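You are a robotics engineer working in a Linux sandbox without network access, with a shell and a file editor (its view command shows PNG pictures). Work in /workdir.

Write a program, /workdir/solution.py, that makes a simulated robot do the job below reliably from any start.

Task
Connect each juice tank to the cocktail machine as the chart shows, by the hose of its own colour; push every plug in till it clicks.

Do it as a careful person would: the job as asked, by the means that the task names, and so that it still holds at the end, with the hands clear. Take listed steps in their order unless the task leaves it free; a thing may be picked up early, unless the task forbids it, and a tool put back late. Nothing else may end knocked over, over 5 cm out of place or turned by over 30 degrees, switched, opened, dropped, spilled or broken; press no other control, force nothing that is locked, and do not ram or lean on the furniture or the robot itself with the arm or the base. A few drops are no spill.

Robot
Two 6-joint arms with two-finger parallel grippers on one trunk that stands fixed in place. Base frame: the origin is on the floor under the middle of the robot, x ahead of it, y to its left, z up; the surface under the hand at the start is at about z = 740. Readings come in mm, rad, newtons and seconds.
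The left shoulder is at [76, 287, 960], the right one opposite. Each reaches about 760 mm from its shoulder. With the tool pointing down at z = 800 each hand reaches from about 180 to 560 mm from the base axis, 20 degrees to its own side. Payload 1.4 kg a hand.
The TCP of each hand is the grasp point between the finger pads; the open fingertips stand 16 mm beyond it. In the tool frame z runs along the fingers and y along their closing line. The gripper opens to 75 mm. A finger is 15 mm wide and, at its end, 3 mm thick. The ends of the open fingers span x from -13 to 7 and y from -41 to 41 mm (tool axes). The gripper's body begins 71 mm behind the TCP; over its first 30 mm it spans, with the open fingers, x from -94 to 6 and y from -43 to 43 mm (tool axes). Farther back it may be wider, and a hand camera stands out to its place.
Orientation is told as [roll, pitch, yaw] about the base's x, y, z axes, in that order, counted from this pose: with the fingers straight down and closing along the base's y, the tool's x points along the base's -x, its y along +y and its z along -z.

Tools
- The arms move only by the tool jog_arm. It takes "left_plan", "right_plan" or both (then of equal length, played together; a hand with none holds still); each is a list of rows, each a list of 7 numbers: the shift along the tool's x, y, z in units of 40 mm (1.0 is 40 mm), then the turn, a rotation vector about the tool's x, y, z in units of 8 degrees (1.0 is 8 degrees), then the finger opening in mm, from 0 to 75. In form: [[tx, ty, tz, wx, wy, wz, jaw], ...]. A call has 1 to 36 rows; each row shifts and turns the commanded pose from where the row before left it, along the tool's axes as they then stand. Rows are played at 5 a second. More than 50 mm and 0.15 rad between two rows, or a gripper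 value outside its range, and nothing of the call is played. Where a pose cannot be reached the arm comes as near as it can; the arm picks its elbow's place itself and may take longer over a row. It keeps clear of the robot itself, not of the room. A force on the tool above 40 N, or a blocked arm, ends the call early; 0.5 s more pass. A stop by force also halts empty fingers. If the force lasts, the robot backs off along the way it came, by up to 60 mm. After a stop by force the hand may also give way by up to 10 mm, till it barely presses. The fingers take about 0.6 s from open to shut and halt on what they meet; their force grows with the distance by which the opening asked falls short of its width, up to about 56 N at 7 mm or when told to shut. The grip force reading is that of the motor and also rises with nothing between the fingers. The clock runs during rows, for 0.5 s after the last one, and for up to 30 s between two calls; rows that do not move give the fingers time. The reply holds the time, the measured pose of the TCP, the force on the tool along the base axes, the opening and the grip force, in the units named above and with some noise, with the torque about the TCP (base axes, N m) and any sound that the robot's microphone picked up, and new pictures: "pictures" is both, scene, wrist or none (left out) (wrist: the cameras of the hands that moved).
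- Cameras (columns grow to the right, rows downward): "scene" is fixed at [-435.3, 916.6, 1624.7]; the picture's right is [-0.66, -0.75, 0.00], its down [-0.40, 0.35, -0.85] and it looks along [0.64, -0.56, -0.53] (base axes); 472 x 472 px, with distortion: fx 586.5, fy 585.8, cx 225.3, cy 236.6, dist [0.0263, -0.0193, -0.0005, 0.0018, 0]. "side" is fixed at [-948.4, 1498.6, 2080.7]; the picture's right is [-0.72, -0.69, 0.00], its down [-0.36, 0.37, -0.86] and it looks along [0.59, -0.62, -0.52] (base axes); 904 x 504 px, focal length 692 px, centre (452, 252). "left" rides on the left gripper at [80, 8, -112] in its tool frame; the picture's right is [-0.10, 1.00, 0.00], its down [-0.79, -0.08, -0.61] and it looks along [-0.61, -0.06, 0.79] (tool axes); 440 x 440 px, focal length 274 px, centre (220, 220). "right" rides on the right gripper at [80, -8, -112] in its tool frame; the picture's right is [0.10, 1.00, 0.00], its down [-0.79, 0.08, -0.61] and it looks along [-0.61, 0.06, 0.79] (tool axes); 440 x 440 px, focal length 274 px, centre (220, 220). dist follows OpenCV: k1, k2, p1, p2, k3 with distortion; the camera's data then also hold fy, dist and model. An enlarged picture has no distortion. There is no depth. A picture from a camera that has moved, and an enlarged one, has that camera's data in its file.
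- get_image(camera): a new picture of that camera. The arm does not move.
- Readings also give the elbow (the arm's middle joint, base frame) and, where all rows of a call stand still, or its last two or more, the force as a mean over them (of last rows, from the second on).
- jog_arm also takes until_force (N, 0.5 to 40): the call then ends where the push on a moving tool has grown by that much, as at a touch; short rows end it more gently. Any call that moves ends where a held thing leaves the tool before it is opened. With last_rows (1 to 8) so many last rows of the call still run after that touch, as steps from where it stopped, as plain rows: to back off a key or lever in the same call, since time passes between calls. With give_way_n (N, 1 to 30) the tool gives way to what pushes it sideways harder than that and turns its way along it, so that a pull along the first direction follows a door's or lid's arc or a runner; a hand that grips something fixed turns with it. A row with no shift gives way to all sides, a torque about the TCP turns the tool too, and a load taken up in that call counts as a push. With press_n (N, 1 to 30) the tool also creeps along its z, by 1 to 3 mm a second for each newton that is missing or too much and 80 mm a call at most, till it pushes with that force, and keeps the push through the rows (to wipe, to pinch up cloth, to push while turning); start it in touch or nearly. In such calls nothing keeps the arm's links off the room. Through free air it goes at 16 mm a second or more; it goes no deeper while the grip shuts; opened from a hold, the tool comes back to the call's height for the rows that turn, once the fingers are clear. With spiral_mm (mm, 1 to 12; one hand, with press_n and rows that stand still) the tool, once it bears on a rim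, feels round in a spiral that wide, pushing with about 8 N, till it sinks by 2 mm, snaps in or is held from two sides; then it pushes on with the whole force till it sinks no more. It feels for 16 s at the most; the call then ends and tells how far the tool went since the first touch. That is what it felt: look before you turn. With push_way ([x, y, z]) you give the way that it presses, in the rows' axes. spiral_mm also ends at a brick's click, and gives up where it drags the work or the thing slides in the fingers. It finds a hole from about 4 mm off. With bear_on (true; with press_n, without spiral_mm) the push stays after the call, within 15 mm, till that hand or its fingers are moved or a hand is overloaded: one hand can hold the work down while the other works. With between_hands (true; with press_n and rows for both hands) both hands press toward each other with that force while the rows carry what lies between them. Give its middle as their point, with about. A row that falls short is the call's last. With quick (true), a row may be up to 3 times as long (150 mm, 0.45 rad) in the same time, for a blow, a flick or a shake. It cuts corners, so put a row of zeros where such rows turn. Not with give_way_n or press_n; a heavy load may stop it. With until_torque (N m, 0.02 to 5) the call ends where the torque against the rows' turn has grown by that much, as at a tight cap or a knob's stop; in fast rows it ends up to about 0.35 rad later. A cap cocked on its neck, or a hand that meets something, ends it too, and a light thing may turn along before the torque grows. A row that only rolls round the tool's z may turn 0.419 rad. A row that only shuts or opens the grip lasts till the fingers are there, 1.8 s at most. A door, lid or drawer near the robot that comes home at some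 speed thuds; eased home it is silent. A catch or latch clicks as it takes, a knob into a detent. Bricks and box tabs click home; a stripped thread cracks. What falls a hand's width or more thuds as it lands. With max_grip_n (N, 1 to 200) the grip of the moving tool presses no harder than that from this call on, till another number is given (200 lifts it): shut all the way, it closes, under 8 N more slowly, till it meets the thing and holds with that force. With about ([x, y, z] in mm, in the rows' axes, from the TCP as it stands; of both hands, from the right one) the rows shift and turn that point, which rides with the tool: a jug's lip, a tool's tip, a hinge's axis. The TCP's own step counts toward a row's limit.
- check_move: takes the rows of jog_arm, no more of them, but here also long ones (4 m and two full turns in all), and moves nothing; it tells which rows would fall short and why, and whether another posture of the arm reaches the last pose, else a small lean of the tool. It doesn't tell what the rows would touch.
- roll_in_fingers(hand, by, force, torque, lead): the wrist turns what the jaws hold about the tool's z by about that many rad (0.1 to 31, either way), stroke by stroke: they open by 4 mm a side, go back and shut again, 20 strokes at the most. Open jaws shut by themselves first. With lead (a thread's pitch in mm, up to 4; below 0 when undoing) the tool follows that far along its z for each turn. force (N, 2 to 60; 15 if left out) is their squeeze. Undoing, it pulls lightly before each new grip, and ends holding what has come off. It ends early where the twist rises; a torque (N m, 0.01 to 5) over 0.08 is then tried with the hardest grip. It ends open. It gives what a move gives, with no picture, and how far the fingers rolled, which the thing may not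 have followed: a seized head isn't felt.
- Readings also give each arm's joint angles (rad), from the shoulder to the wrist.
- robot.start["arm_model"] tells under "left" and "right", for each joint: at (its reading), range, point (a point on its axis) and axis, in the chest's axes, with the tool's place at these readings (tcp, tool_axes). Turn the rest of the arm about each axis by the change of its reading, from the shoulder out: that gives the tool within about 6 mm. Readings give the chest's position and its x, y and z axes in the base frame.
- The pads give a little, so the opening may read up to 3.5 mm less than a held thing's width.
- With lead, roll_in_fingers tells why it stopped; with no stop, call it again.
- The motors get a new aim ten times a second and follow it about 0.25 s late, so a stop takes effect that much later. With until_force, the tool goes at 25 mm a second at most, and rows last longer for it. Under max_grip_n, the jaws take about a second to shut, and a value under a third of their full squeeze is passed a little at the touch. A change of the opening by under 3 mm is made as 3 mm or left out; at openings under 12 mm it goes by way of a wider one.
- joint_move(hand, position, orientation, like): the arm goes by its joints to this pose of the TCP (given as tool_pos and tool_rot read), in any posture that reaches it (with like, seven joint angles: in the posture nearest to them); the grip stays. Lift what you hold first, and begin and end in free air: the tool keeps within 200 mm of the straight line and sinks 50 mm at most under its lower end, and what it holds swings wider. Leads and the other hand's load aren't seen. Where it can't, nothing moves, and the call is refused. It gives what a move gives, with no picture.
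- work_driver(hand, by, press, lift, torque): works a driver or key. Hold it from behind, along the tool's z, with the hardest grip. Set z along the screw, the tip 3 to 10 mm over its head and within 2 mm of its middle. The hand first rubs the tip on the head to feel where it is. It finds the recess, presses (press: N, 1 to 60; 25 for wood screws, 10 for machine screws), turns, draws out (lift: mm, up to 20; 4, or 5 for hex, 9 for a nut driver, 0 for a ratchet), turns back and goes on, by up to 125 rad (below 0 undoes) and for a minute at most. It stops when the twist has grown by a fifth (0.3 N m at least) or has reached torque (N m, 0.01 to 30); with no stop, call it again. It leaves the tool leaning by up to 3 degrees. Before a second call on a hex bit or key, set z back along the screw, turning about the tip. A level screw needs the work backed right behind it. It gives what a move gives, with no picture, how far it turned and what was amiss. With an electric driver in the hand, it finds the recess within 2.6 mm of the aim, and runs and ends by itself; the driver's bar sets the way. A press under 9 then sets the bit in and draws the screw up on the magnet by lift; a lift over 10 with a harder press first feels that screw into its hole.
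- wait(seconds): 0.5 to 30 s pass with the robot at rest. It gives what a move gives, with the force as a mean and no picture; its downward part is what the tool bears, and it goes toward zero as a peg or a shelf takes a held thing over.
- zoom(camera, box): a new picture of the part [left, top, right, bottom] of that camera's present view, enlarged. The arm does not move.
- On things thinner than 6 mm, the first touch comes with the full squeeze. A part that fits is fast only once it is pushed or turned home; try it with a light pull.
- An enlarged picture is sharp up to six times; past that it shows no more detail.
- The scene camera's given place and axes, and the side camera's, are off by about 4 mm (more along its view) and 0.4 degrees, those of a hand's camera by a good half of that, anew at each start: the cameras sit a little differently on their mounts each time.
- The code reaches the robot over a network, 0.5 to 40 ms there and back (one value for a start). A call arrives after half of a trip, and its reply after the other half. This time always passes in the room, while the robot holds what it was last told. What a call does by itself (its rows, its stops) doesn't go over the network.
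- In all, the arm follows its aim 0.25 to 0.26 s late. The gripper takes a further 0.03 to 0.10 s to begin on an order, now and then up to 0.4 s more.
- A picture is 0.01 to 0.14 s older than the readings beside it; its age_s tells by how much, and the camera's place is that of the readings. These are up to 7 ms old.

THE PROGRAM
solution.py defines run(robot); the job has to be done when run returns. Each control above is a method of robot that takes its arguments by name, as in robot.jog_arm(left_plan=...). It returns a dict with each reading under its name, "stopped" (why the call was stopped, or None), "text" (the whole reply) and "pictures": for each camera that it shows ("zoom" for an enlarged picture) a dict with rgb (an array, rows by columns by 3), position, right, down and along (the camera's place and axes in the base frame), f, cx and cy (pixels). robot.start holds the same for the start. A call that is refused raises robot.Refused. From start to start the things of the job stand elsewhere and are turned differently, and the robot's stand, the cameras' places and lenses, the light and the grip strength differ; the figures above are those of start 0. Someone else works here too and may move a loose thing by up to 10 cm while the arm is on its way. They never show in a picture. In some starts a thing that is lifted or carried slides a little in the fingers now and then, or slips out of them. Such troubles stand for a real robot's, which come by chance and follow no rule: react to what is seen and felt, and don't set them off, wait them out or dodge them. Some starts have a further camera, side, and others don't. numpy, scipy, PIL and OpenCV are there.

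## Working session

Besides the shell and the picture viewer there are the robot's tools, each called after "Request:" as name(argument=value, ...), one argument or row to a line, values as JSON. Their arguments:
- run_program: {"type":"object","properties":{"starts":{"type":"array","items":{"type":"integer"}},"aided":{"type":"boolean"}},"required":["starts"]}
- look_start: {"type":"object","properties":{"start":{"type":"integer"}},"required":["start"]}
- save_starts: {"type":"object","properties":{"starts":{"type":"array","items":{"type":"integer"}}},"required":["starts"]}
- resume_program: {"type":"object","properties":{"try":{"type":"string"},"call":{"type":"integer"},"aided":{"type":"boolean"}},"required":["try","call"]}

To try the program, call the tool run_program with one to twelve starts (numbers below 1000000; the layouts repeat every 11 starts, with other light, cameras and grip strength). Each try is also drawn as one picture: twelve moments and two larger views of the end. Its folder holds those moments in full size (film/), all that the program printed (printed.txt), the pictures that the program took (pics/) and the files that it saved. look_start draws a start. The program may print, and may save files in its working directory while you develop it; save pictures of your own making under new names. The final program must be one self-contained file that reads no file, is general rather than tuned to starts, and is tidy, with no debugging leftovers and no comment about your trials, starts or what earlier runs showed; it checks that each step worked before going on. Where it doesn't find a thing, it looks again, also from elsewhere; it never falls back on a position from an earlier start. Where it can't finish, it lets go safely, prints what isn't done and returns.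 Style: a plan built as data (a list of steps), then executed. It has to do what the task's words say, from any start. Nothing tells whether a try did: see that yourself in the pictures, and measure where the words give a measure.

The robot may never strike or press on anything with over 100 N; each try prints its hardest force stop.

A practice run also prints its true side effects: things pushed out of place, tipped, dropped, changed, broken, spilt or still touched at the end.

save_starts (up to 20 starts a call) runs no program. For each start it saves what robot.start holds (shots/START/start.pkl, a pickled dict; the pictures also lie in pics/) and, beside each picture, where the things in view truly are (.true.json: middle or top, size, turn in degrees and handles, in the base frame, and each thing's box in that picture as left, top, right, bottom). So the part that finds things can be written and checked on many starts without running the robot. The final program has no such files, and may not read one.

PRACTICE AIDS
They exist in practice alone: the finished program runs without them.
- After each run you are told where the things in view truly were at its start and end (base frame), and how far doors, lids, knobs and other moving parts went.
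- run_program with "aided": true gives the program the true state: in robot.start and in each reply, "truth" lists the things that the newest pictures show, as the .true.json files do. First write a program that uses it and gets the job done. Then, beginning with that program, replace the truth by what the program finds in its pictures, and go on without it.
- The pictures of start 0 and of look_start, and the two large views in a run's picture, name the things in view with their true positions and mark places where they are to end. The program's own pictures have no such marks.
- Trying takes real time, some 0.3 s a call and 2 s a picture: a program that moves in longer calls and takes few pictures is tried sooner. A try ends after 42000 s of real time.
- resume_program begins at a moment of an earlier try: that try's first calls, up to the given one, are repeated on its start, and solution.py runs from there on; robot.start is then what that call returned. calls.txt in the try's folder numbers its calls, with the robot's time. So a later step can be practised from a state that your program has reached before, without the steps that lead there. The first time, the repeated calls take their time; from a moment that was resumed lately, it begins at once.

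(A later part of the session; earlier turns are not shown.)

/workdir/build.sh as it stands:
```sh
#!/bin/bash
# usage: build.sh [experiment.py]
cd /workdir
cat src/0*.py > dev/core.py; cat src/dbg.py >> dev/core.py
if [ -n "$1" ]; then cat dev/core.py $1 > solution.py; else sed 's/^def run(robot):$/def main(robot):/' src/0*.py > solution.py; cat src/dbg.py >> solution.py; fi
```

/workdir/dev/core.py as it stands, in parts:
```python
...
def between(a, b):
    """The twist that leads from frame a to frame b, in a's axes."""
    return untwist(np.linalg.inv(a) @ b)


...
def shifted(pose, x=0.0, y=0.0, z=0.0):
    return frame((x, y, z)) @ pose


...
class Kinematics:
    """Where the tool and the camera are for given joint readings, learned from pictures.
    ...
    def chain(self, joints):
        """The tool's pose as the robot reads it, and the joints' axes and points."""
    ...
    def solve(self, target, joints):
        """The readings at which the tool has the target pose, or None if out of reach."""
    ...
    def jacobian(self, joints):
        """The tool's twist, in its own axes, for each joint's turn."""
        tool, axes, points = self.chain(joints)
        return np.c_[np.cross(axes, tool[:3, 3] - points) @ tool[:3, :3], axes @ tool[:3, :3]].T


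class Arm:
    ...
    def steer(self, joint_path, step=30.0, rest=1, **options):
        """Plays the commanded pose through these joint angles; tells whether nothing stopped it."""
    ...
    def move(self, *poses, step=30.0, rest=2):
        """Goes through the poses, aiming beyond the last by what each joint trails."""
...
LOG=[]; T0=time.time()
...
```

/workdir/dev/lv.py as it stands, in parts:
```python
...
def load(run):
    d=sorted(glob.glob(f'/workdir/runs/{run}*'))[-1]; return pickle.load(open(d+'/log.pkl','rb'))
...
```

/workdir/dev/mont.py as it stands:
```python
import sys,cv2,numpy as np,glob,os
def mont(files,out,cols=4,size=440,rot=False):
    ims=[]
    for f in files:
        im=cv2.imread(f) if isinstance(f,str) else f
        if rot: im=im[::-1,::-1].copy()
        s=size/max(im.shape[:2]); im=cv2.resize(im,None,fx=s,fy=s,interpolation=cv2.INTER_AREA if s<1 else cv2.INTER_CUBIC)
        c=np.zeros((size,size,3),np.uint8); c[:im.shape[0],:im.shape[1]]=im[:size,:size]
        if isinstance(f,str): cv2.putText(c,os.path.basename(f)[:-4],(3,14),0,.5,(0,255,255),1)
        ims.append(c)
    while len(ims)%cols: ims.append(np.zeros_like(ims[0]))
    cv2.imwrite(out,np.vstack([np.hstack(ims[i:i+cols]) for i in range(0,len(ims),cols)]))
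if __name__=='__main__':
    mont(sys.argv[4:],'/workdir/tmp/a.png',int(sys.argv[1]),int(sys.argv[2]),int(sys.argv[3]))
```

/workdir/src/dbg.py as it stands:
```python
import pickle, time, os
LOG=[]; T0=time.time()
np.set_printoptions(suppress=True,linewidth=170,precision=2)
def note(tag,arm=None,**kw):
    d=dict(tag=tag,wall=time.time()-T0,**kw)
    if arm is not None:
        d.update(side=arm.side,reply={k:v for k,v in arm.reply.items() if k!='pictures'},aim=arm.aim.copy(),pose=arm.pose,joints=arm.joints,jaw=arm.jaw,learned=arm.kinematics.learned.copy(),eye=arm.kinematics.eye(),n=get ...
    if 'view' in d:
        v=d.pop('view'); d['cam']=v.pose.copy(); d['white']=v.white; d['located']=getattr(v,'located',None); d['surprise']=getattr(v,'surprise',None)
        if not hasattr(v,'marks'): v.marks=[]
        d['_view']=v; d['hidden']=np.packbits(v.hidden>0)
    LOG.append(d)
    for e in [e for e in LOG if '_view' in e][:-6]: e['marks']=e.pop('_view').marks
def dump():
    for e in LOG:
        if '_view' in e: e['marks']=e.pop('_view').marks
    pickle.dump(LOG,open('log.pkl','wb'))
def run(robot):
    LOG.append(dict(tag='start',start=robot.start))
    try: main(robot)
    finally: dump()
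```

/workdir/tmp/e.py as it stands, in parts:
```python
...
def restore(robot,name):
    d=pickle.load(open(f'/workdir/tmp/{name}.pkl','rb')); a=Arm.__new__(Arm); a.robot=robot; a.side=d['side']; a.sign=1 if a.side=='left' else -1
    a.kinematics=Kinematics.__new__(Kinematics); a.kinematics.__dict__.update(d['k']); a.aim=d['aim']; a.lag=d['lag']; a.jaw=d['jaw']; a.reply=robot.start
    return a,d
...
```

```bash
cd /workdir && cat dev/e4.py; cat runs/007_start9/calls.txt | cut -c1-200; cat runs/007_start9/printed.txt | cut -c1-400; python3 -c "
import sys; sys.path.insert(0,'dev')
from lv import *
L=load('007')
for e in L[-8:]:
    if 'reply' in e: print(e['tag'], e['reply']['text'])
print(L[0]['start']['arm_model']['left'])
"
```

```text
def main(robot):
    a=Arm(robot,'left'); b=Arm(robot,'right')
    b.move(hand_pose((-170,-330,240),0,25))
    a.relax()
    v=calib(a)
    col='green'
    plug=min(find_plugs(v,col),key=lambda p:p[0][1,3])[0]
    a.jaw=30
    g=grip_pose(plug)
    a.move(shifted(g,z=70),shifted(g,z=25)); v=a.look()
    plug,q=fit_plug(v,col,plug,(3,3,1,3,5),(6,3,2))
    g=grip_pose(plug)
    a.move(g,step=10); show('at',a); a.settle(g); show('at',a)
    guess=np.linalg.inv(a.pose)@plug
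    a.jaw=0; a.play(a.still(1)); show('shut',a)
    h=guess; h2=level(h)
    def at(gap,y=0,z=0): return frame(SOCKETS[0]+[-28-gap,y,z])@np.linalg.inv(h2)
    a.move(shifted(g,x=-10,z=35),at(25,-40)); v=a.look(); h=held(a,v,col,guess); h2=level(h); show('lift',a)
    a.move(at(20)); v=a.look(); show('hover',a)
    for i in range(4):
        a.move(at(5),step=8,rest=1); print('   tip',carry(a.pose@h,(28,0,0)),(a.pose@h)[:3,0]*57)
    v=a.look(); print('   tip',carry(a.pose@h,(28,0,0)))
    a.reply=robot.wait(seconds=.5)
    save(a,'s9a',h=h)
    way=a.pose[:3,:3].T@[1,0,0]
    for n in (10,20,28):
        a.play(a.still(10),press_n=n,push_way=way.tolist()); show(f'press{n}',a,carry(a.pose@h,(28,0,0)))
        v=a.look(); print('   tip',carry(a.pose@h,(28,0,0))); a.zoom(v,carry(a.pose@h,(0,0,0)),3); robot.zoom(camera='scene',box=[130,260,270,400])
    a.relax(); show('relax',a)
    a.jaw=30; a.play(a.still(3)); a.move(a.pose@frame((0,0,-40))); v=a.look(); robot.zoom(camera='scene',box=[130,260,270,400])
1 1.8 s jog_arm
2 2.5 s joint_move
3 4.9 s jog_arm
4 5.9 s wait
5 5.9 s get_image
6 8.0 s jog_arm
7 9.1 s wait
8 9.1 s get_image
9 11.1 s jog_arm
10 12.2 s wait
11 12.2 s get_image
12 14.8 s jog_arm
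13 15.8 s wait
14 15.9 s get_image
15 18.8 s jog_arm
16 19.8 s wait
17 19.8 s get_image
18 21.4 s jog_arm
19 22.6 s jog_arm
20 23.7 s jog_arm
21 24.7 s jog_arm
22 26.8 s jog_arm
23 27.9 s wait
24 27.9 s get_image
25 28.0 s zoom
26 29.4 s jog_arm
27 30.4 s wait
28 30.4 s get_image
29 31.9 s jog_arm
30 33.0 s jog_arm
31 34.1 s jog_arm
32 35.1 s jog_arm
33 36.1 s wait
34 36.1 s get_image
35 37.2 s wait
36 39.8 s jog_arm
37 40.8 s wait
38 40.9 s get_image
39 41.0 s zoom
40 41.0 s zoom
41 43.6 s jog_arm
42 44.6 s wait
43 44.6 s get_image
44 44.7 s zoom
45 44.8 s zoom
46 47.3 s jog_arm
47 48.4 s wait
48 48.4 s get_image
49 48.5 s zoom
50 48.6 s zoom
51 49.4 s joint_move
52 50.7 s jog_arm
53 52.1 s jog_arm
54 53.1 s wait
55 53.1 s get_image
56 53.2 s zoom
at t 21.4 [-72.2 346.5  18.4] pitch 43.0 F [-0.8, 0.9, 1.2] open 30.4 0.1 None [] 
at t 23.7 [-70.3 348.   19.1] pitch 42.9 F [1.4, -1.2, -0.6] open 30.4 0.1 None [] 
shut t 24.7 [-70.5 348.   18.9] pitch 42.9 F [-0.2, 0.0, 1.1] open 15.6 55.3 None [] 
  held [-0.87 -1.03  0.8  -0.   -0.91  0.2 ] 0.82 tip [-20.98 313.14  44.3 ] dir [56.96  0.73  2.11]
lift t 27.9 [-56.1 314.   52.7] pitch 43.4 F [-3.2, 0.6, 1.0] open 15.6 55.0 None [] 
hover t 30.4 [-56.7 348.3  48. ] pitch 40.9 F [-2.8, -1.4, 1.4] open 15.6 55.3 None [] 
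   tip [ -5.66 348.03  39.88] [57.   -0.19 -0.1 ]
   tip [ -3.69 350.77  40.79] [57.    0.04  0.05]
   tip [ -3.55 348.38  41.32] [57.   -0.32  0.17]
   tip [ -4.14 351.11  40.51] [57.    0.12  0.04]
   tip [ -3.97 350.61  41.27]
saved at call 36
press10 t 39.8 [-34.4 352.2  33.4] pitch 35.8 F [-8.0, 0.4, 1.9] open 15.6 55.0 None [] [ -0.7  351.08  20.4 ]
   tip [ -1.19 352.01  18.02]
press20 t 43.6 [-34.7 352.2  22.7] pitch 29.1 F [-26.6, 0.4, 14.2] open 15.6 54.9 None [] [ -2.72 350.98   5.92]
   tip [ -2.83 351.4    5.61]
press28 t 47.3 [-36.7 351.8  22. ] pitch 27.8 F [-32.4, 1.6, 16.4] open 15.6 54.6 None [] [ -5.13 350.37   4.51]
   tip [ -4.84 350.48   5.22]
relax t 49.4 [-38.3 352.2  23.6] pitch 27.5 F [-5.4, -1.4, 5.4] open 15.6 55.2 None [] 
zoom t: 44.6
left_tool_pos: [434.1, 315.7, 763.4]
left_tool_rot: [-0.066, -0.518, 0.047]
left_contact_force: [-27.7, 1.6, 13.1]
left_mean force: [-27.02, 0.89, 13.57]
left_torque: [-0.26, -3.14, -0.15]
left_opening: 15.6
left_gripper_force: 54.6
left_joint angles: [-0.075, 0.476, 0.0, 2.255, -0.108, 1.491, -0.024]
left_elbow: [200.9, 309.9, 1194.0]
right_tool_pos: [298.8, -331.9, 980.2]
right_tool_rot: [-0.003, -0.44, 0.005]
right_contact_force: [3.1, -0.2, 1.3]
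right_mean force: [2.07, 0.7, 1.31]
right_torque: [-0.03, 0.05, -0.02]
right_opening: 74.9
right_gripper_force: 0.1
right_joint angles: [-0.15, -0.36, 0.0, 2.133, 0.934, 1.508, -0.141]
right_elbow: [-12.0, -288.9, 1206.9]
chest position: [-0.8, 0.0, 959.8]
chest axes: [[1.0, 0.0, 0.0009], [0.0, 1.0, 0.0001], [-0.0009, -0.0001, 1.0]]
jog t: 47.3
left_tool_pos: [432.7, 315.2, 763.6]
left_tool_rot: [-0.07, -0.497, 0.043]
left_contact_force: [-32.4, 1.6, 16.4]
left_mean force: [-31.95, 0.75, 15.64]
left_torque: [-0.33, -3.65, -0.2]
left_opening: 15.6
left_gripper_force: 54.6
left_joint angles: [-0.075, 0.48, 0.0, 2.239, -0.073, 1.487, -0.026]
left_elbow: [201.9, 310.9, 1193.9]
right_tool_pos: [298.8, -331.9, 980.2]
right_tool_rot: [-0.003, -0.44, 0.005]
right_contact_force: [2.1, 0.4, 2.0]
right_mean force: [2.0, 0.69, 1.46]
right_torque: [0.01, 0.07, -0.05]
right_opening: 74.9
right_gripper_force: 0.0
right_joint angles: [-0.15, -0.36, 0.0, 2.133, 0.934, 1.508, -0.141]
right_elbow: [-12.0, -288.9, 1206.9]
left joints allow a turn about the tool's z of: [2.094, -2.094]
chest position: [-0.9, 0.0, 959.8]
chest axes: [[1.0, 0.0, 0.001], [0.0, 1.0, 0.0001], [-0.001, -0.0001, 1.0]]
look t: 48.4
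left_tool_pos: [432.7, 315.2, 763.6]
left_tool_rot: [-0.07, -0.497, 0.043]
left_contact_force: [-32.2, 1.3, 16.4]
left_mean force: [-33.23, 0.88, 16.46]
left_torque: [-0.29, -3.64, -0.2]
left_opening: 15.6
left_gripper_force: 54.6
left_joint angles: [-0.075, 0.48, 0.0, 2.239, -0.073, 1.487, -0.026]
left_elbow: [201.9, 310.9, 1193.9]
right_tool_pos: [298.8, -331.9, 980.2]
right_tool_rot: [-0.003, -0.44, 0.005]
right_contact_force: [2.4, 0.4, 2.1]
right_mean force: [1.84, 0.91, 1.66]
right_torque: [-0.01, 0.05, -0.04]
right_opening: 74.9
right_gripper_force: 0.1
right_joint angles: [-0.15, -0.36, 0.0, 2.133, 0.934, 1.508, -0.141]
right_elbow: [-12.0, -288.9, 1206.9]
chest position: [-0.9, 0.0, 959.8]
chest axes: [[1.0, 0.0, 0.001], [0.0, 1.0, 0.0001], [-0.001, -0.0001, 1.0]]
zoom t: 48.4
left_tool_pos: [432.7, 315.2, 763.6]
left_tool_rot: [-0.07, -0.497, 0.043]
left_contact_force: [-32.2, 1.3, 16.4]
left_mean force: [-33.23, 0.88, 16.46]
left_torque: [-0.29, -3.64, -0.2]
left_opening: 15.6
left_gripper_force: 54.6
left_joint angles: [-0.075, 0.48, 0.0, 2.239, -0.073, 1.487, -0.026]
left_elbow: [201.9, 310.9, 1193.9]
right_tool_pos: [298.8, -331.9, 980.2]
right_tool_rot: [-0.003, -0.44, 0.005]
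right_contact_force: [2.4, 0.4, 2.1]
right_mean force: [1.84, 0.91, 1.66]
right_torque: [-0.01, 0.05, -0.04]
right_opening: 74.9
right_gripper_force: 0.1
right_joint angles: [-0.15, -0.36, 0.0, 2.133, 0.934, 1.508, -0.141]
right_elbow: [-12.0, -288.9, 1206.9]
chest position: [-0.9, 0.0, 959.8]
chest axes: [[1.0, 0.0, 0.001], [0.0, 1.0, 0.0001], [-0.001, -0.0001, 1.0]]
relax t: 49.4
left_tool_pos: [430.0, 315.7, 763.8]
left_tool_rot: [-0.068, -0.489, 0.042]
left_contact_force: [-5.4, -1.4, 5.4]
left_torque: [0.09, -0.94, -0.12]
left_opening: 15.6
left_gripper_force: 55.2
left_joint angles: [-0.077, 0.475, 0.0, 2.239, -0.061, 1.485, -0.031]
left_elbow: [200.0, 311.0, 1195.1]
right_tool_pos: [298.8, -331.9, 980.2]
right_tool_rot: [-0.003, -0.44, 0.005]
right_contact_force: [1.9, 0.4, 1.8]
right_torque: [-0.03, 0.06, -0.06]
right_opening: 74.9
right_gripper_force: 0.0
right_joint angles: [-0.15, -0.36, 0.0, 2.133, 0.934, 1.508, -0.141]
right_elbow: [-12.0, -288.9, 1206.9]
chest position: [-0.2, -0.4, 960.0]
chest axes: [[1.0, 0.0, 0.0003], [0.0, 1.0, 0.0001], [-0.0003, -0.0001, 1.0]]
jog t: 50.7
left_tool_pos: [429.8, 315.8, 763.8]
left_tool_rot: [-0.07, -0.488, 0.042]
left_contact_force: [-0.7, 0.5, -0.2]
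left_mean force: [-1.54, -0.25, 1.37]
left_torque: [0.04, 0.07, -0.02]
left_opening: 30.4
left_gripper_force: 0.1
left_joint angles: [-0.077, 0.475, 0.0, 2.241, -0.059, 1.485, -0.031]
left_elbow: [200.0, 311.0, 1195.1]
right_tool_pos: [298.9, -331.9, 980.2]
right_tool_rot: [-0.003, -0.44, 0.005]
right_contact_force: [2.1, 0.4, 2.2]
right_mean force: [1.87, 0.81, 1.51]
right_torque: [-0.04, 0.04, -0.07]
right_opening: 74.9
right_gripper_force: 0.1
right_joint angles: [-0.15, -0.36, 0.0, 2.133, 0.934, 1.508, -0.141]
right_elbow: [-12.0, -288.9, 1206.9]
left joints allow a turn about the tool's z of: [2.094, -2.094]
chest position: [-0.0, -0.3, 960.0]
chest axes: [[1.0, 0.0, 0.0], [0.0, 1.0, 0.0], [0.0, 0.0, 1.0]]
jog t: 52.1
left_tool_pos: [411.1, 316.9, 799.1]
left_tool_rot: [-0.068, -0.487, 0.04]
left_contact_force: [2.1, -0.3, -1.0]
left_mean force: [2.85, -0.27, -1.37]
left_torque: [0.01, -0.03, 0.02]
left_opening: 30.4
left_gripper_force: 0.1
left_joint angles: [-0.086, 0.314, 0.0, 2.288, 0.056, 1.482, -0.04]
left_elbow: [161.0, 308.9, 1211.0]
right_tool_pos: [298.9, -331.9, 980.2]
right_tool_rot: [-0.003, -0.44, 0.005]
right_contact_force: [0.9, 1.4, 0.7]
right_mean force: [2.1, 0.77, 1.57]
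right_torque: [-0.03, 0.07, -0.03]
right_opening: 74.9
right_gripper_force: 0.1
right_joint angles: [-0.15, -0.36, 0.0, 2.133, 0.934, 1.508, -0.141]
right_elbow: [-12.0, -288.9, 1206.9]
left joints allow a turn about the tool's z of: [2.094, -2.094]
chest position: [-0.0, -0.3, 960.0]
chest axes: [[1.0, 0.0, 0.0], [0.0, 1.0, 0.0], [0.0, 0.0, 1.0]]
look t: 53.1
left_tool_pos: [409.8, 316.9, 798.6]
left_tool_rot: [-0.068, -0.48, 0.039]
left_contact_force: [1.7, -0.6, -1.9]
left_mean force: [2.28, -0.6, -0.98]
left_torque: [0.04, -0.05, 0.04]
left_opening: 30.4
left_gripper_force: 0.1
left_joint angles: [-0.086, 0.314, 0.0, 2.288, 0.061, 1.482, -0.042]
left_elbow: [161.0, 308.9, 1211.0]
right_tool_pos: [298.9, -331.9, 980.2]
right_tool_rot: [-0.003, -0.44, 0.005]
right_contact_force: [2.3, 0.7, 2.2]
right_mean force: [2.18, 0.34, 1.79]
right_torque: [-0.01, 0.05, -0.06]
right_opening: 74.9
right_gripper_force: 0.1
right_joint angles: [-0.15, -0.36, 0.0, 2.133, 0.934, 1.508, -0.141]
right_elbow: [-12.0, -288.9, 1206.9]
chest position: [-0.0, -0.3, 960.0]
chest axes: [[1.0, 0.0, 0.0], [0.0, 1.0, 0.0], [0.0, 0.0, 1.0]]
{'at': [0.73321, 0.21363, 0.0, 1.55195, 1.36799, 1.55893, 0.72431], 'range': [[-2.58309, 3.01942], [-1.53589, 2.05949], [0.0, 0.0], [0.03491, 3.05433], [-1.53589, 1.53589], [0.03491, 3.10669], [-2.05949, 2.05949]], 'point': [[60.0, 300.0, -40.9], [74.8, 286.6, 0.0], [74.8, 286.6, 0.0], [116.4, 249.1, 258.0], [303.7, 80.5, 269.4], [333.5, 53.7, 195.7], [304.0, 79.6, 160.1]], 'axis': [[0.0, 0.0, -1.0], [0.6693, 0.743, 0.0], [0.0, 0.0, 0.0], [0.6693, 0.743, 0.0], [0.6693, 0.743, 0.0], [0.743, -0.6693, 0.0079], [0.0021, 0.0142, 0.9999]], 'slides': [False, False, False, False, False, False, False], 'tcp': [259.8, 78.1, 29.2], 'tool_axes': [[-1.0, 0.0091, 0.002], [0.009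, 0.9999, -0.0142], [-0.0021, -0.0142, -0.9999]]}
```

View /workdir/runs/007_start9/film.png

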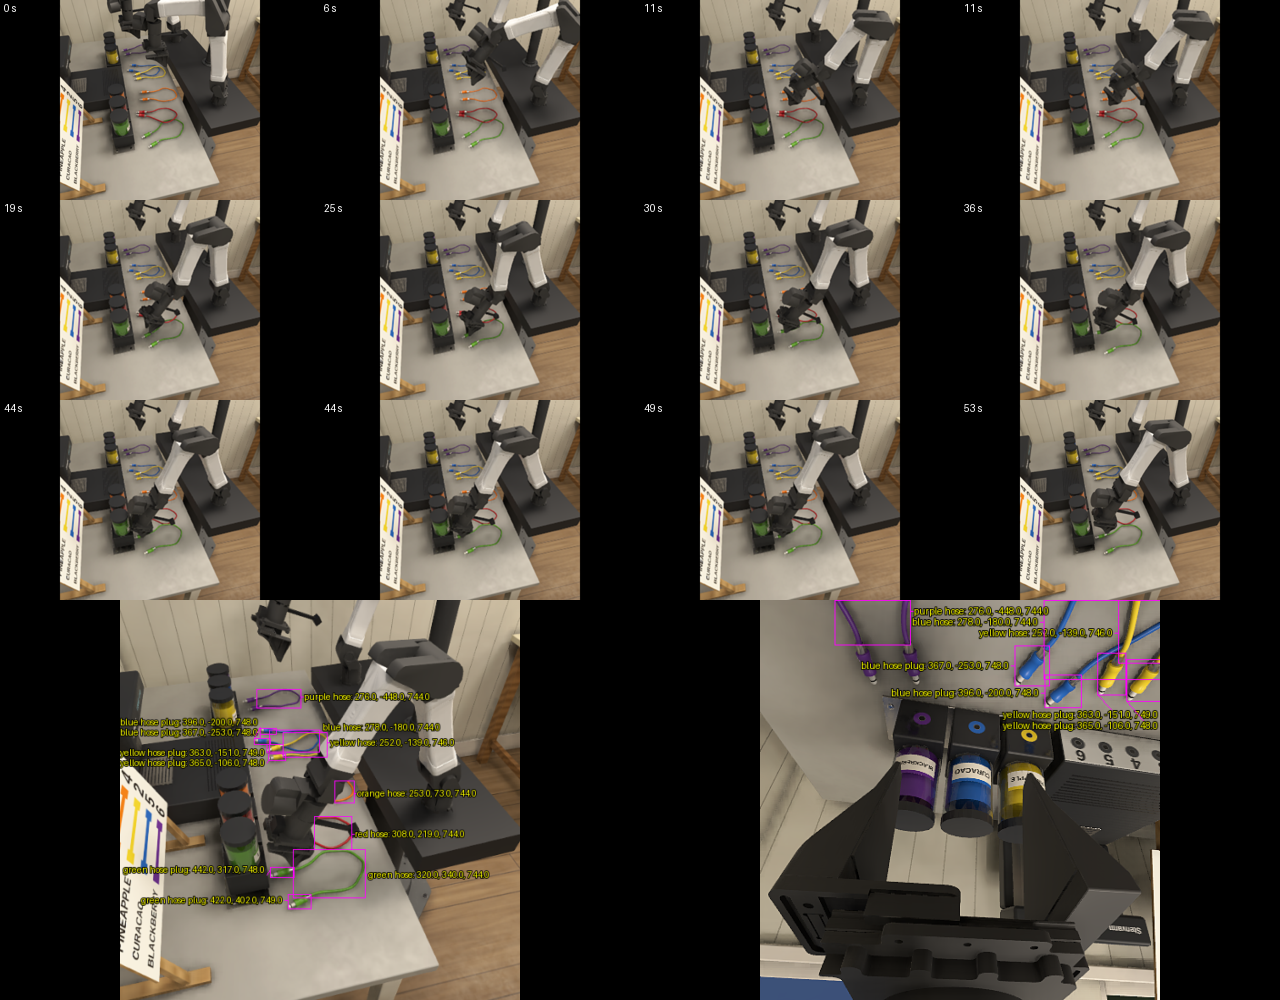

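```bash
cd /workdir && cat > dev/t9.py <<'EOF'
import sys; sys.path.insert(0,'dev')
from core import *
from lv import load
import glob
def ik(k,T,q):
    for _ in range(20):
        g=between(k.chain(q)[0],T); q=q+np.linalg.solve(k.jacobian(q),g)
    return q
rows=[]
for r in ['005','006','007']:
    L=load(r); K={s:Kinematics(L[0]['start'],s) for s in ('left','right')}
    skip=False
    for e in L[1:]:
        if e['tag']=='jog' and ('press_n' in e['options'] or e['reply']['stopped']): skip=True
        if e['tag']=='relax': skip=False
        if e['tag'] not in('jog','look') or skip: continue
        k=K[e['side']]; q=e['joints']; qc=ik(k,e['aim'],q); T=k.chain(q)[0]; R=T[:3,:3]
        F=np.array(e['reply'].get(e['side']+'_mean force',e['reply'][e['side']+'_contact_force'])); M=np.array(e['reply'][e['side']+'_torque'])
        tau=-k.jacobian(q).T@np.r_[R.T@F/1000,R.T@M]
        print(r,e['tag'],e['side'][0],(1000*(qc-q)).round(0),tau.round(2),F)
        rows.append((qc-q,tau))
d=np.array([r[0] for r in rows]); t=np.array([r[1] for r in rows])
for j in range(6): print(j,np.polyfit(d[:,j],t[:,j],1),np.corrcoef(d[:,j],t[:,j])[0,1])
EOF
OMP_NUM_THREADS=1 python3 dev/t9.py
```

```text
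005 jog l [  0.  -7.   9. -17. -10.  -6.] [-0.08  0.27  0.91  0.51  0.07 -0.07] [ 2.05 -0.34  1.66]
005 jog r [ -7.  -9.  16. -26. -10. -15.] [-0.12  0.21  0.86  0.52  0.11 -0.07] [2.17 0.45 1.43]
005 jog l [  9.  11.  -2. -19.  18.  11.] [ 0.31  0.03 -0.29 -0.29 -0.16  0.1 ] [-0.49  1.53  0.34]
005 look l [  9.  11.  -2. -19.  17.   9.] [ 0.32 -0.06 -0.47 -0.41 -0.15  0.1 ] [-0.82  1.66  0.14]
005 jog l [ -7.  17. -16.   7. -15. -14.] [-0.13 -0.49 -1.26 -0.71  0.03 -0.08] [-2.94 -0.36 -1.14]
005 look l [ -5.  13. -16.   7. -11.  -8.] [-0.17 -0.35 -1.14 -0.72  0.05 -0.09] [-3.05 -0.47 -0.56]
005 jog l [  9.  15.  10. -28. -14.  -9.] [ 0.07  0.42  0.4   0.13 -0.   -0.07] [-0.01  0.03  1.7 ]
005 look l [  9.  14.  10. -24. -14.  -8.] [ 0.22  0.5   0.41  0.16 -0.09 -0.06] [-0.13  0.48  1.88]
005 jog l [  7.  21. -24.  22.  21.  20.] [ 0.49 -0.17 -0.87 -0.54 -0.22  0.13] [-1.13  2.59  0.5 ]
005 look l [  7.  21. -24.  20.  20.  16.] [ 0.59 -0.22 -1.13 -0.7  -0.25  0.15] [-1.59  3.31  0.64]
005 jog l [ -4.  11. -12.  13. -14. -13.] [-0.31 -0.36 -1.09 -0.79  0.09  0.03] [-3.27  1.42 -1.05]
005 look l [ -4.  11. -12.  11. -12. -13.] [-0.2  -0.46 -1.12 -0.75  0.05 -0.01] [-3.04  1.51 -1.35]
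005 jog l [  3.   5.  12. -14.  20.  -7.] [-0.28  0.38  0.29  0.09  0.13 -0.05] [-0.45 -0.64  1.23]
005 jog l [  9.   8. -15.  17.  17.   9.] [ 0.06  0.19 -0.48 -0.29 -0.08  0.12] [-1.7  1.4  1.5]
005 jog l [  8. -15. -15.  18.  11.   7.] [-0.1  -0.69 -0.54 -0.21  0.14 -0.03] [-0.2 -0.2 -2. ]
005 jog l [ 10.  -6. -17.  16.  15.  12.] [-0.04 -0.6  -0.96 -0.46  0.06  0.07] [-1.5  0.9 -1. ]
005 jog l [  9.  -6. -17.  16.  12.   9.] [ 0.25 -0.35 -0.83 -0.39 -0.09  0.07] [-1.3  1.6 -0.3]
005 jog l [ -4.  15. -15.  -8.  -7.  -8.] [-0.35  0.13 -0.55 -0.35  0.05  0.01] [-2.6  0.2  1.5]
005 jog l [  3.  14. -15.  12.  -2.   1.] [ 0.18 -0.13 -1.04 -0.56 -0.13  0.08] [-2.6  2.   1. ]
005 jog l [ 12. -16.   9.  22.  16.  16.] [ 0.26  0.13  0.73  0.42 -0.06  0.  ] [ 2.4 -0.4 -0.7]
005 jog l [  9. -16.   9.  13.   7.  11.] [ 0.16 -0.12  0.39  0.28  0.03 -0.01] [ 1.8 -0.3 -1.3]
005 jog l [ 10. -11.  11. -19.  10.   8.] [-0.    0.11  0.41  0.18  0.02  0.03] [ 1.1 -0.5  0. ]
005 jog l [ 10. -11. -11. -13.  10.   8.] [ 0.39 -0.07 -0.11 -0.08 -0.18  0.06] [0.5 0.9 0. ]
005 jog l [  4.  -6. -13.  12.   3.  -0.] [ 0.03 -0.27 -0.49 -0.23  0.02  0.01] [-0.8  0.6 -0.4]
005 jog l [ 5. -7.  5. -1.  9.  1.] [-0.18  0.53  0.87  0.45  0.1  -0.07] [ 1.1 -1.1  0.7]
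005 jog l [ -7.  -7.   5.  -8. -13. -10.] [-0.56  0.27  0.28  0.12  0.2  -0.07] [-0.7 -1.4  0.7]
005 jog l [  3. -10.   5.  -3.   6.   6.] [ 0.27 -0.15  0.22  0.09 -0.09  0.03] [ 1.5  0.  -0.7]
005 jog l [  6.  10. -21.  19.  13.  13.] [ 0.13 -0.16 -0.79 -0.41 -0.11  0.09] [-1.8  1.5  0.5]
005 jog l [  4.  10. -20.  18.  13.  11.] [ 0.61 -0.06 -0.66 -0.35 -0.32  0.15] [-0.9  2.5  0.7]
005 jog l [ -6.  13. -16. -13.  -6.  -8.] [-0.03  0.2  -0.59 -0.37 -0.04  0.05] [-2.3  1.2  1.8]
005 jog l [ -3.   1. -11.   6.  -6.  -4.] [ 0.06 -0.44 -1.09 -0.53 -0.02  0.06] [-2.2  1.5 -0.2]
005 jog l [  9. -24.   3.  26.  17.  13.] [ 0.14 -0.37  0.45  0.28  0.07  0.01] [ 2.6 -0.8 -2.2]
005 jog l [  6. -24. -25.  -2.   2.  -1.] [ 0.14 -0.76 -0.8  -0.38  0.02  0.01] [-0.4  0.6 -1.8]
005 jog l [  3. -20. -14. -21.   2.  -6.] [ 0.32 -0.6  -0.55 -0.24 -0.11  0.02] [ 0.2  0.8 -1.6]
005 jog l [  4. -20. -10.  -2.   2.  -4.] [ 0.06 -0.25  0.06  0.06  0.01 -0.04] [ 0.8 -0.4 -1.1]
005 jog l [ -7.  -2. -22.  24. -13. -15.] [-0.09 -0.13 -0.42 -0.18 -0.02 -0.05] [-1.3  0.2 -0.1]
005 jog l [ -3.  -2. -21.  19.   1.  -9.] [ 0.05 -0.61 -1.26 -0.59 -0.01  0.03] [-2.4  1.5 -0.8]
005 jog l [  6. -19.   2.  23.  15.  13.] [ 0.24  0.44  1.37  0.74 -0.02 -0.04] [ 3.6 -1.1 -0.4]
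005 jog l [  0. -18. -17.  12.   7.   2.] [ 0.48 -0.5  -0.43 -0.18 -0.14  0.1 ] [ 0.8  1.3 -1.4]
005 jog l [ -2.  19. -23.  21.  -0.  -5.] [ 0.44  0.24 -0.75 -0.42 -0.27  0.08] [-2.3  2.6  1.8]
005 jog l [ -0.  13. -13.   5.  -1.  -0.] [-0.06  0.08 -0.3  -0.2  -0.03  0.04] [-1.2  0.5  0.8]
005 jog l [ -6.  14.  12. -17. -13. -12.] [-0.1   0.62  0.41  0.12 -0.05 -0.01] [-0.4 -0.2  2. ]
005 jog l [ 0.  2. -9. -9.  1.  3.] [ 0.18 -0.21 -0.39 -0.21 -0.07  0.06] [-0.4  0.8 -0.2]
005 jog l [  3. -25.   6.  27.   8.   8.] [ 0.29  0.1   1.26  0.72 -0.02 -0.03] [ 4.2 -1.2 -1.5]
005 jog l [ -2. -26. -14.  12.   0.   4.] [-0.03 -0.97 -1.1  -0.48  0.1   0.04] [-1.   0.6 -2.4]
005 jog l [ -2.  13. -18. -11.  -8. -10.] [-0.53  0.04 -0.71 -0.42  0.19 -0.07] [-3.1 -0.2  1.2]
005 jog l [  4.  -1. -13.  12.  17.  10.] [-0.09 -0.24 -0.43 -0.17  0.06  0.02] [-0.9  0.3 -0.5]
005 jog l [ 13. -23.   5.  24.  20.  21.] [ 0.2   0.03  0.74  0.44 -0.02  0.04] [ 2.7 -0.6 -1.1]
005 jog l [ 13. -20. -17.  17.  13.  13.] [ 0.44 -0.84 -0.68 -0.26 -0.08  0.08] [ 0.9  1.1 -2.6]
005 jog l [ -6. -23.  10. -14. -10. -11.] [-0.48  0.09  0.93  0.48  0.27 -0.11] [ 1.8 -2.7 -0.9]
005 jog l [ -0. -19. -15.   4.   8.  -4.] [-0.42 -0.91 -0.63 -0.21  0.34 -0.11] [-0.4 -1.2 -3.1]
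005 jog l [ 10.  16. -16. -17.  19.  15.] [ 0.37 -0.35 -1.29 -0.72 -0.19  0.18] [-2.4  2.7  0.8]
005 jog l [  9.   6. -10.  -9.  15.  15.] [ 0.23  0.15 -0.24 -0.17 -0.12  0.09] [-0.6  1.2  1. ]
005 jog l [ 11. -23.   9.  26.  14.  15.] [ 0.07 -0.07  0.74  0.5   0.05 -0.  ] [ 2.7 -1.2 -1.4]
005 jog l [ 10. -22. -15.  13.   5.  13.] [ 0.09 -1.13 -1.04 -0.41  0.07  0.02] [-0.2  0.4 -3.1]
005 jog l [ -2.  11.   7. -10.  -8.  -7.] [-0.27  0.59  0.62  0.26  0.05 -0.06] [ 0.  -1.   1.6]
005 jog l [  6.  -9. -20.  18.  14.   7.] [-0.05 -0.8  -0.93 -0.44  0.09  0.01] [-1.   0.4 -1.8]
005 jog l [ -1.  12. -21.  25.  -9.  -6.] [ 0.08 -0.04 -0.86 -0.45 -0.08 -0.02] [-2.7  1.3  0.9]
005 jog l [  7.  -1. -13.  14.  14.  13.] [ 0.16 -0.23 -0.33 -0.16 -0.03  0.05] [-0.2  0.7 -0.4]
005 jog l [ 15. -26.   3.  32.  23.  22.] [-0.02  0.09  0.92  0.52  0.04 -0.02] [ 2.6 -1.5 -1.1]
005 jog l [ 13. -22. -22.  26.  19.  17.] [ 0.13 -0.75 -0.72 -0.29  0.04  0.05] [ 0.1  0.6 -2.3]
005 jog l [  1.   5. -19.   9. -10.  -6.] [-0.01 -0.34 -0.72 -0.3   0.04 -0.09] [-0.98 -0.34 -1.68]
005 jog r [  7.  16.   3. -21.  18.  14.] [ 0.12  0.17  0.09 -0.1  -0.07  0.06] [-0.18 -0.63  0.87]
005 look r [  7.  16.   3. -19.  14.  12.] [ 0.14  0.29  0.39  0.08 -0.1   0.06] [ 0.42 -0.39  1.26]
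005 jog r [ -8.   1. -17.  22. -12. -17.] [-0.08 -0.42 -1.09 -0.61  0.   -0.05] [-2.34  0.64 -1.07]
005 look r [ -8.   1. -17.  22. -10. -15.] [-0.23 -0.42 -1.18 -0.66  0.17 -0.15] [-2.6   1.33 -1.07]
005 jog r [ 13.   9.  13. -30.  -4.  -6.] [ 0.08  0.3   0.26  0.04  0.   -0.05] [-0.53 -0.35  1.79]
005 look r [ 13.   9.  13. -28.  -4.  -6.] [ 0.22  0.48  0.61  0.23 -0.04 -0.02] [ 0.11 -0.8   2.12]
005 jog r [  9.  22. -28.  26.  20.  19.] [ 0.5  -0.12 -0.78 -0.44 -0.24  0.13] [-0.96 -2.52  0.46]
005 look r [  9.  22. -26.  24.  18.  14.] [ 0.56 -0.15 -1.   -0.59 -0.26  0.13] [-1.47 -2.99  0.66]
005 jog r [ -4.  16. -26.  21. -11. -10.] [-0.12 -0.33 -0.99 -0.63  0.    0.05] [-2.53 -1.16 -1.18]
005 look r [ -4.  16. -26.  17.  -9. -10.] [-0.15 -0.37 -1.17 -0.78  0.02  0.  ] [-3.09 -1.23 -1.22]
005 jog r [ -6. -12.  16. -18. -12. -15.] [ 0.02  0.28  0.84  0.44  0.03 -0.04] [ 1.46 -0.32  1.76]
005 jog l [ 10.  -5.  13. -24.  14.  11.] [ 0.06  0.21  0.88  0.49 -0.    0.06] [2.33 0.19 1.24]
005 look l [ 10.  -5.  13. -22.  13.   9.] [ 0.14  0.29  0.98  0.52 -0.05  0.06] [2.25 0.4  1.51]
005 jog l [ 11.  24. -38.  29.  23.  19.] [ 0.5  -0.31 -0.99 -0.56 -0.17  0.09] [-1.29  1.96 -1.64]
005 look l [  7.  20. -35.  22.  14.  13.] [ 0.75 -0.46 -1.27 -0.69 -0.26  0.14] [-1.21  2.77 -2.21]
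006 jog r [  4.  -9.  15. -19. -10.  -2.] [-0.08  0.2   0.62  0.34  0.05 -0.03] [1.32 0.27 1.16]
006 jog l [-10. -20.  21. -24.  12. -16.] [-0.27  0.33  0.97  0.57  0.15 -0.1 ] [ 1.44 -1.77  1.16]
006 look l [-10. -20.  21. -22.  12. -15.] [-0.5   0.33  1.09  0.65  0.25 -0.1 ] [ 1.44 -2.54  1.16]
006 jog l [ -9.  15. -16.   9. -14. -12.] [-0.1  -0.02 -0.38 -0.28  0.04 -0.06] [-1.41 -0.41  0.16]
006 look l [ -9.  15. -16.   9. -11.  -9.] [-0.27 -0.21 -0.75 -0.46  0.12 -0.07] [-2.1  -0.83 -0.39]
006 jog l [ 11.  14.  12. -25. -10. -11.] [ 0.16  0.31  0.32  0.08 -0.08 -0.02] [0.06 0.39 1.53]
006 look l [ 11.  14.  12. -23. -10. -11.] [ 0.22  0.46  0.61  0.24 -0.12 -0.04] [0.56 0.24 1.75]
006 jog l [ -4.  12. -16.  12.  12.  12.] [-0.21 -0.29 -0.98 -0.6   0.13  0.03] [-2.81 -0.03 -1.06]
006 look l [ -4.  12. -16.  10.  12.  10.] [-0.19 -0.3  -1.11 -0.68  0.1   0.04] [-3.25  0.14 -1.16]
006 jog l [ -9.  17.   5. -26.  10.   5.] [-0.19  0.34  0.3   0.12  0.12  0.  ] [ 0.14 -0.37  1.22]
006 look l [ -9.  16.   5. -25.  10.   5.] [-0.2   0.33  0.03 -0.02  0.1   0.05] [-0.71 -0.4   1.79]
006 jog l [  4.  16. -14. -22.  15.   8.] [ 0.02  0.18 -0.4  -0.19 -0.02  0.05] [-1.7  0.1  1.8]
006 jog l [ -4.   0.   6.  -3.  15. -10.] [-0.39  0.35  0.32  0.17  0.23 -0.07] [ 0.2 -1.1  1. ]
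006 jog l [  3.  17.   8. -23.  12.   9.] [-0.05  0.52  0.31  0.16 -0.04  0.07] [-0.08 -0.03  1.88]
006 jog l [ -4.  16.   9. -22. -12.   2.] [-0.09  0.76  0.59  0.32 -0.03  0.01] [ 0.32 -0.29  2.3 ]
006 jog l [  1.  22.   8. -19.   0.   9.] [-0.    1.29  0.59  0.38 -0.08  0.01] [-0.72 -0.03  4.77]
006 jog l [ -3.  34.  -4. -26.  -2.  -0.] [-0.3   1.85 -0.28  0.09 -0.14  0.07] [-4.7  -1.24  9.25]
006 jog l [ -3.  44.  -6. -31. -17.  -0.] [-0.35  3.44 -0.69  0.16 -0.29  0.08] [-9.24 -1.67 17.4 ]
006 jog l [ -7.  58. -17. -44. -19.   2.] [-0.75  4.22 -1.41  0.01 -0.2   0.02] [-13.27  -3.14  22.33]
006 jog l [ -8.  73. -19. -59. -23.  10.] [-0.83  5.09 -1.87 -0.04 -0.27  0.13] [-16.53  -3.28  27.24]
006 look l [ -8.  73. -19. -59. -23.  10.] [-0.8   5.25 -1.93 -0.03 -0.3   0.13] [-17.08  -3.24  27.99]
006 jog l [ -3. -11. -16.  12. -22.  13.] [-0.02 -0.19 -1.06 -0.44 -0.08  0.05] [-3.06 -0.24  1.29]
006 jog l [ -2.  53.  -4. -20. -25.  15.] [-0.7   3.79 -0.34  0.39 -0.21  0.1 ] [-8.9 -2.7 18.2]
006 jog l [ -6.  58. -29.  28. -26.  17.] [-0.25  3.05 -1.73 -0.26 -0.48  0.15] [-11.8  -1.7  17.7]
006 jog l [ -3.  63. -29.  25. -31.  19.] [-0.24  4.18 -1.75 -0.09 -0.58  0.21] [-14.3  -1.6  22.7]
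006 jog l [ -8.  68. -29.  21. -35.  20.] [-0.43  4.61 -2.83 -0.47 -0.34  0.2 ] [-18.7  -1.8  26.8]
006 jog l [ -9.  72. -31. -32. -38.  21.] [-0.67  4.57 -2.72 -0.42 -0.29  0.15] [-18.3  -2.7  26.3]
006 jog l [ -9.  77. -31.  20. -42.  22.] [-0.65  5.42 -2.19 -0.09 -0.31  0.23] [-18.4  -2.3  29. ]
007 jog r [  2.  -7.  11. -17. -12.  -0.] [-0.08  0.2   0.61  0.33  0.05 -0.04] [1.29 0.28 1.15]
007 jog l [ -8. -13.  14. -19.  18.  -9.] [-0.46  0.28  0.95  0.57  0.25 -0.1 ] [ 1.27 -2.27  1.01]
007 look l [ -8. -13.  14. -17.  16.  -8.] [-0.5   0.27  1.06  0.66  0.29 -0.1 ] [ 1.66 -2.57  1.01]
007 jog l [-10.  14. -16.   8. -17. -15.] [-0.11 -0.15 -0.56 -0.37  0.06 -0.1 ] [-1.59 -0.48 -0.14]
007 look l [ -8.  14. -16.   8. -13. -12.] [-0.28 -0.28 -0.83 -0.5   0.13 -0.11] [-2.12 -0.99 -0.51]
007 jog l [  8.  15.  10. -24.  -8.  -8.] [ 0.33  0.44  0.45  0.18 -0.16 -0.02] [0.25 0.83 1.76]
007 look l [  8.  15.  10. -21.  -8.  -8.] [ 0.33  0.58  0.61  0.24 -0.18  0.  ] [0.27 0.84 2.34]
007 jog l [ -9.  14. -19.  13.   7.  10.] [-0.17 -0.27 -0.98 -0.61  0.12  0.02] [-2.89  0.09 -1.01]
007 look l [ -7.  13. -16.   8.   7.  10.] [-0.2  -0.3  -1.12 -0.69  0.11  0.04] [-3.31  0.11 -1.18]
007 jog l [-10.  17.   8. -25.  11.   9.] [-0.23  0.34  0.21  0.08  0.1   0.02] [-0.18 -0.58  1.4 ]
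007 look l [-10.  17.   8. -23.  11.   9.] [-0.26  0.55  0.47  0.2   0.13  0.01] [ 0.2 -0.6  1.9]
007 jog l [  3.  17.   0. -15.   9.   9.] [ 0.04  0.95  0.49  0.32 -0.07  0.05] [-0.4   0.26  3.37]
007 jog l [ -8.   2. -14.  22. -11.  -9.] [-0.29 -0.21 -0.69 -0.26  0.12 -0.01] [-1.9 -0.9  0.2]
007 jog l [-1.  2.  4. 16. -1.  1.] [-0.4   0.15  0.56  0.27  0.22 -0.11] [ 1.4 -1.2 -0.6]
007 jog l [-1.  2.  4. 15. -1.  1.] [-0.06  0.22  0.14  0.12 -0.   -0.03] [-0.11 -0.27  0.53]
007 jog l [  8.  15. -15.   4. -16. -11.] [ 0.12 -0.11 -0.86 -0.39 -0.05 -0.04] [-2.68  0.36  0.91]
007 look l [  8.  15. -15.   4. -14.  -9.] [ 0.12 -0.11 -0.83 -0.37 -0.07 -0.  ] [-2.58  0.41  0.83]
007 jog l [ -3.  14. -19.  20.  -8. -15.] [ 0.01 -0.11 -0.76 -0.34 -0.02 -0.01] [-2.35 -0.17  0.69]
007 look l [ -3.  14. -19.  20.  -8. -13.] [-0.33 -0.12 -0.87 -0.38  0.15 -0.04] [-2.67 -1.11  0.8 ]
007 jog l [  3.  16. -19.  16.  11.   7.] [ 0.31 -0.18 -1.06 -0.48 -0.11  0.06] [-3.3  0.8  0.8]
007 jog l [ -4.  15. -13. -17.  10. -12.] [ 0.01 -0.23 -1.05 -0.54  0.04 -0.03] [-3.  -0.1  0.9]
007 jog l [  1.   3.   8. -17.   1.   9.] [ 0.07 -0.1   0.12  0.04 -0.02 -0.02] [ 0.7  0.2 -0.5]
007 jog l [ -4.  15.  10. -19.   7.  10.] [ 0.03  0.46  0.67  0.32 -0.02  0.04] [1.1 0.2 0.8]
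007 look l [ -4.  15.  10. -19.   7.  10.] [0.02 0.45 0.49 0.24 0.02 0.02] [0.5  0.19 1.  ]
007 jog l [  1.   5.  -4. -11.   0.   2.] [-0.09  0.11 -0.42 -0.33  0.02  0.02] [-1.54 -0.25  1.37]
007 jog l [ -5. -15.  10.  17. -12. -12.] [-0.12  0.03  0.85  0.59  0.04 -0.02] [ 2.85 -0.27 -1.37]
007 look l [ -5. -15.  10.  12. -12. -10.] [-0.21  0.09  0.73  0.5   0.06 -0.04] [ 2.28 -0.6  -0.98]
0 [29.45 -0.06] 0.6935609444219623
1 [45.55 -0.02] 0.7883547589629326
2 [53.54  0.06] 0.8961949479403445
3 [-7.82 -0.11] -0.3952770838006232
4 [ 2.55 -0.02] 0.24065978526862072
5 [5.01 0.01] 0.7273450963109774
```

```bash
cd /workdir && cat > dev/e5.py <<'EOF'
def ik(k,T,q):
    for _ in range(20):
        g=between(k.chain(q)[0],T); q=q+np.linalg.solve(k.jacobian(q),g)
    return q
def main(robot):
    a,d=restore(robot,'s9a')
    a.move(shifted(a.pose,x=-50,z=30))
    qc=ik(a.kinematics,a.aim,a.joints); q0=a.joints
    s=np.array([1,1,-1,1,1,1])
    for st in [3]*8+[-3]*18+[3]*18+[0]*3+[-2]*24+[0]*3+[12]*6+[-12]*6:
        qc=qc+s*st/1000
        a.steer([qc],rest=0)
        LOG[-1]['qc']=qc
EOF
cat dev/ex.py dev/e5.py > tmp/e.py; ./build.sh tmp/e.py
```

```text
(no output)
```

Request:
resume_program(
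  try="007_start9",
  call=35,
  aided=true,
)

```text
start 9: the program ran to its end; ended at 103 s after 87 calls; force stops 0; side effects: cm green hose b is still touched; picture: runs/008_start9/film.png
truly, at the start (base frame, mm): green hose middle [297.0, 311.0, 744.0]; green hose plug middle [396.0, 375.0, 748.0], turned -71.0 degrees; green hose plug middle [414.0, 318.0, 748.0], turned -73.0 degrees; red hose middle [305.0, 216.0, 747.0]; red hose plug middle [413.0, 192.0, 748.0], turned -117.0 degrees; red hose plug middle [408.0, 171.0, 748.0], turned -100.0 degrees; orange hose middle [253.0, 73.0, 744.0]; orange hose plug middle [370.0, 83.0, 748.0], turned -100.0 degrees; orange hose plug middle [360.0, 24.0, 748.0], turned -100.0 degrees; yellow hose middle [252.0, -139.0, 746.0]; yellow hose plug middle [363.0, -151.0, 749.0], turned -81.0 degrees; yellow hose plug middle [365.0, -106.0, 748.0], turned -88.0 degrees; blue hose middle [278.0, -180.0, 744.0]; blue hose plug middle [367.0, -253.0, 748.0], turned -112.0 degrees; blue hose plug middle [396.0, -200.0, 748.0], turned -115.0 degrees; purple hose middle [276.0, -448.0, 744.0]
truly, at the end (base frame, mm): green hose middle [286.0, 359.0, 767.0]; green hose plug middle [409.0, 396.0, 749.0], turned -85.0 degrees; green hose plug middle [389.0, 321.0, 807.0], turned -93.0 degrees; red hose middle [308.0, 219.0, 744.0]; red hose plug middle [419.0, 198.0, 749.0], turned -114.0 degrees; red hose plug middle [408.0, 169.0, 749.0], turned -103.0 degrees; orange hose middle [253.0, 73.0, 744.0]; orange hose plug middle [370.0, 83.0, 748.0], turned -100.0 degrees; orange hose plug middle [360.0, 24.0, 748.0], turned -100.0 degrees; yellow hose middle [252.0, -139.0, 746.0]; yellow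 hose plug middle [363.0, -151.0, 749.0], turned -81.0 degrees; yellow hose plug middle [365.0, -106.0, 748.0], turned -88.0 degrees; blue hose middle [278.0, -180.0, 744.0]; blue hose plug middle [367.0, -253.0, 748.0], turned -112.0 degrees; blue hose plug middle [396.0, -200.0, 748.0], turned -115.0 degrees; purple hose middle [276.0, -448.0, 744.0]
```

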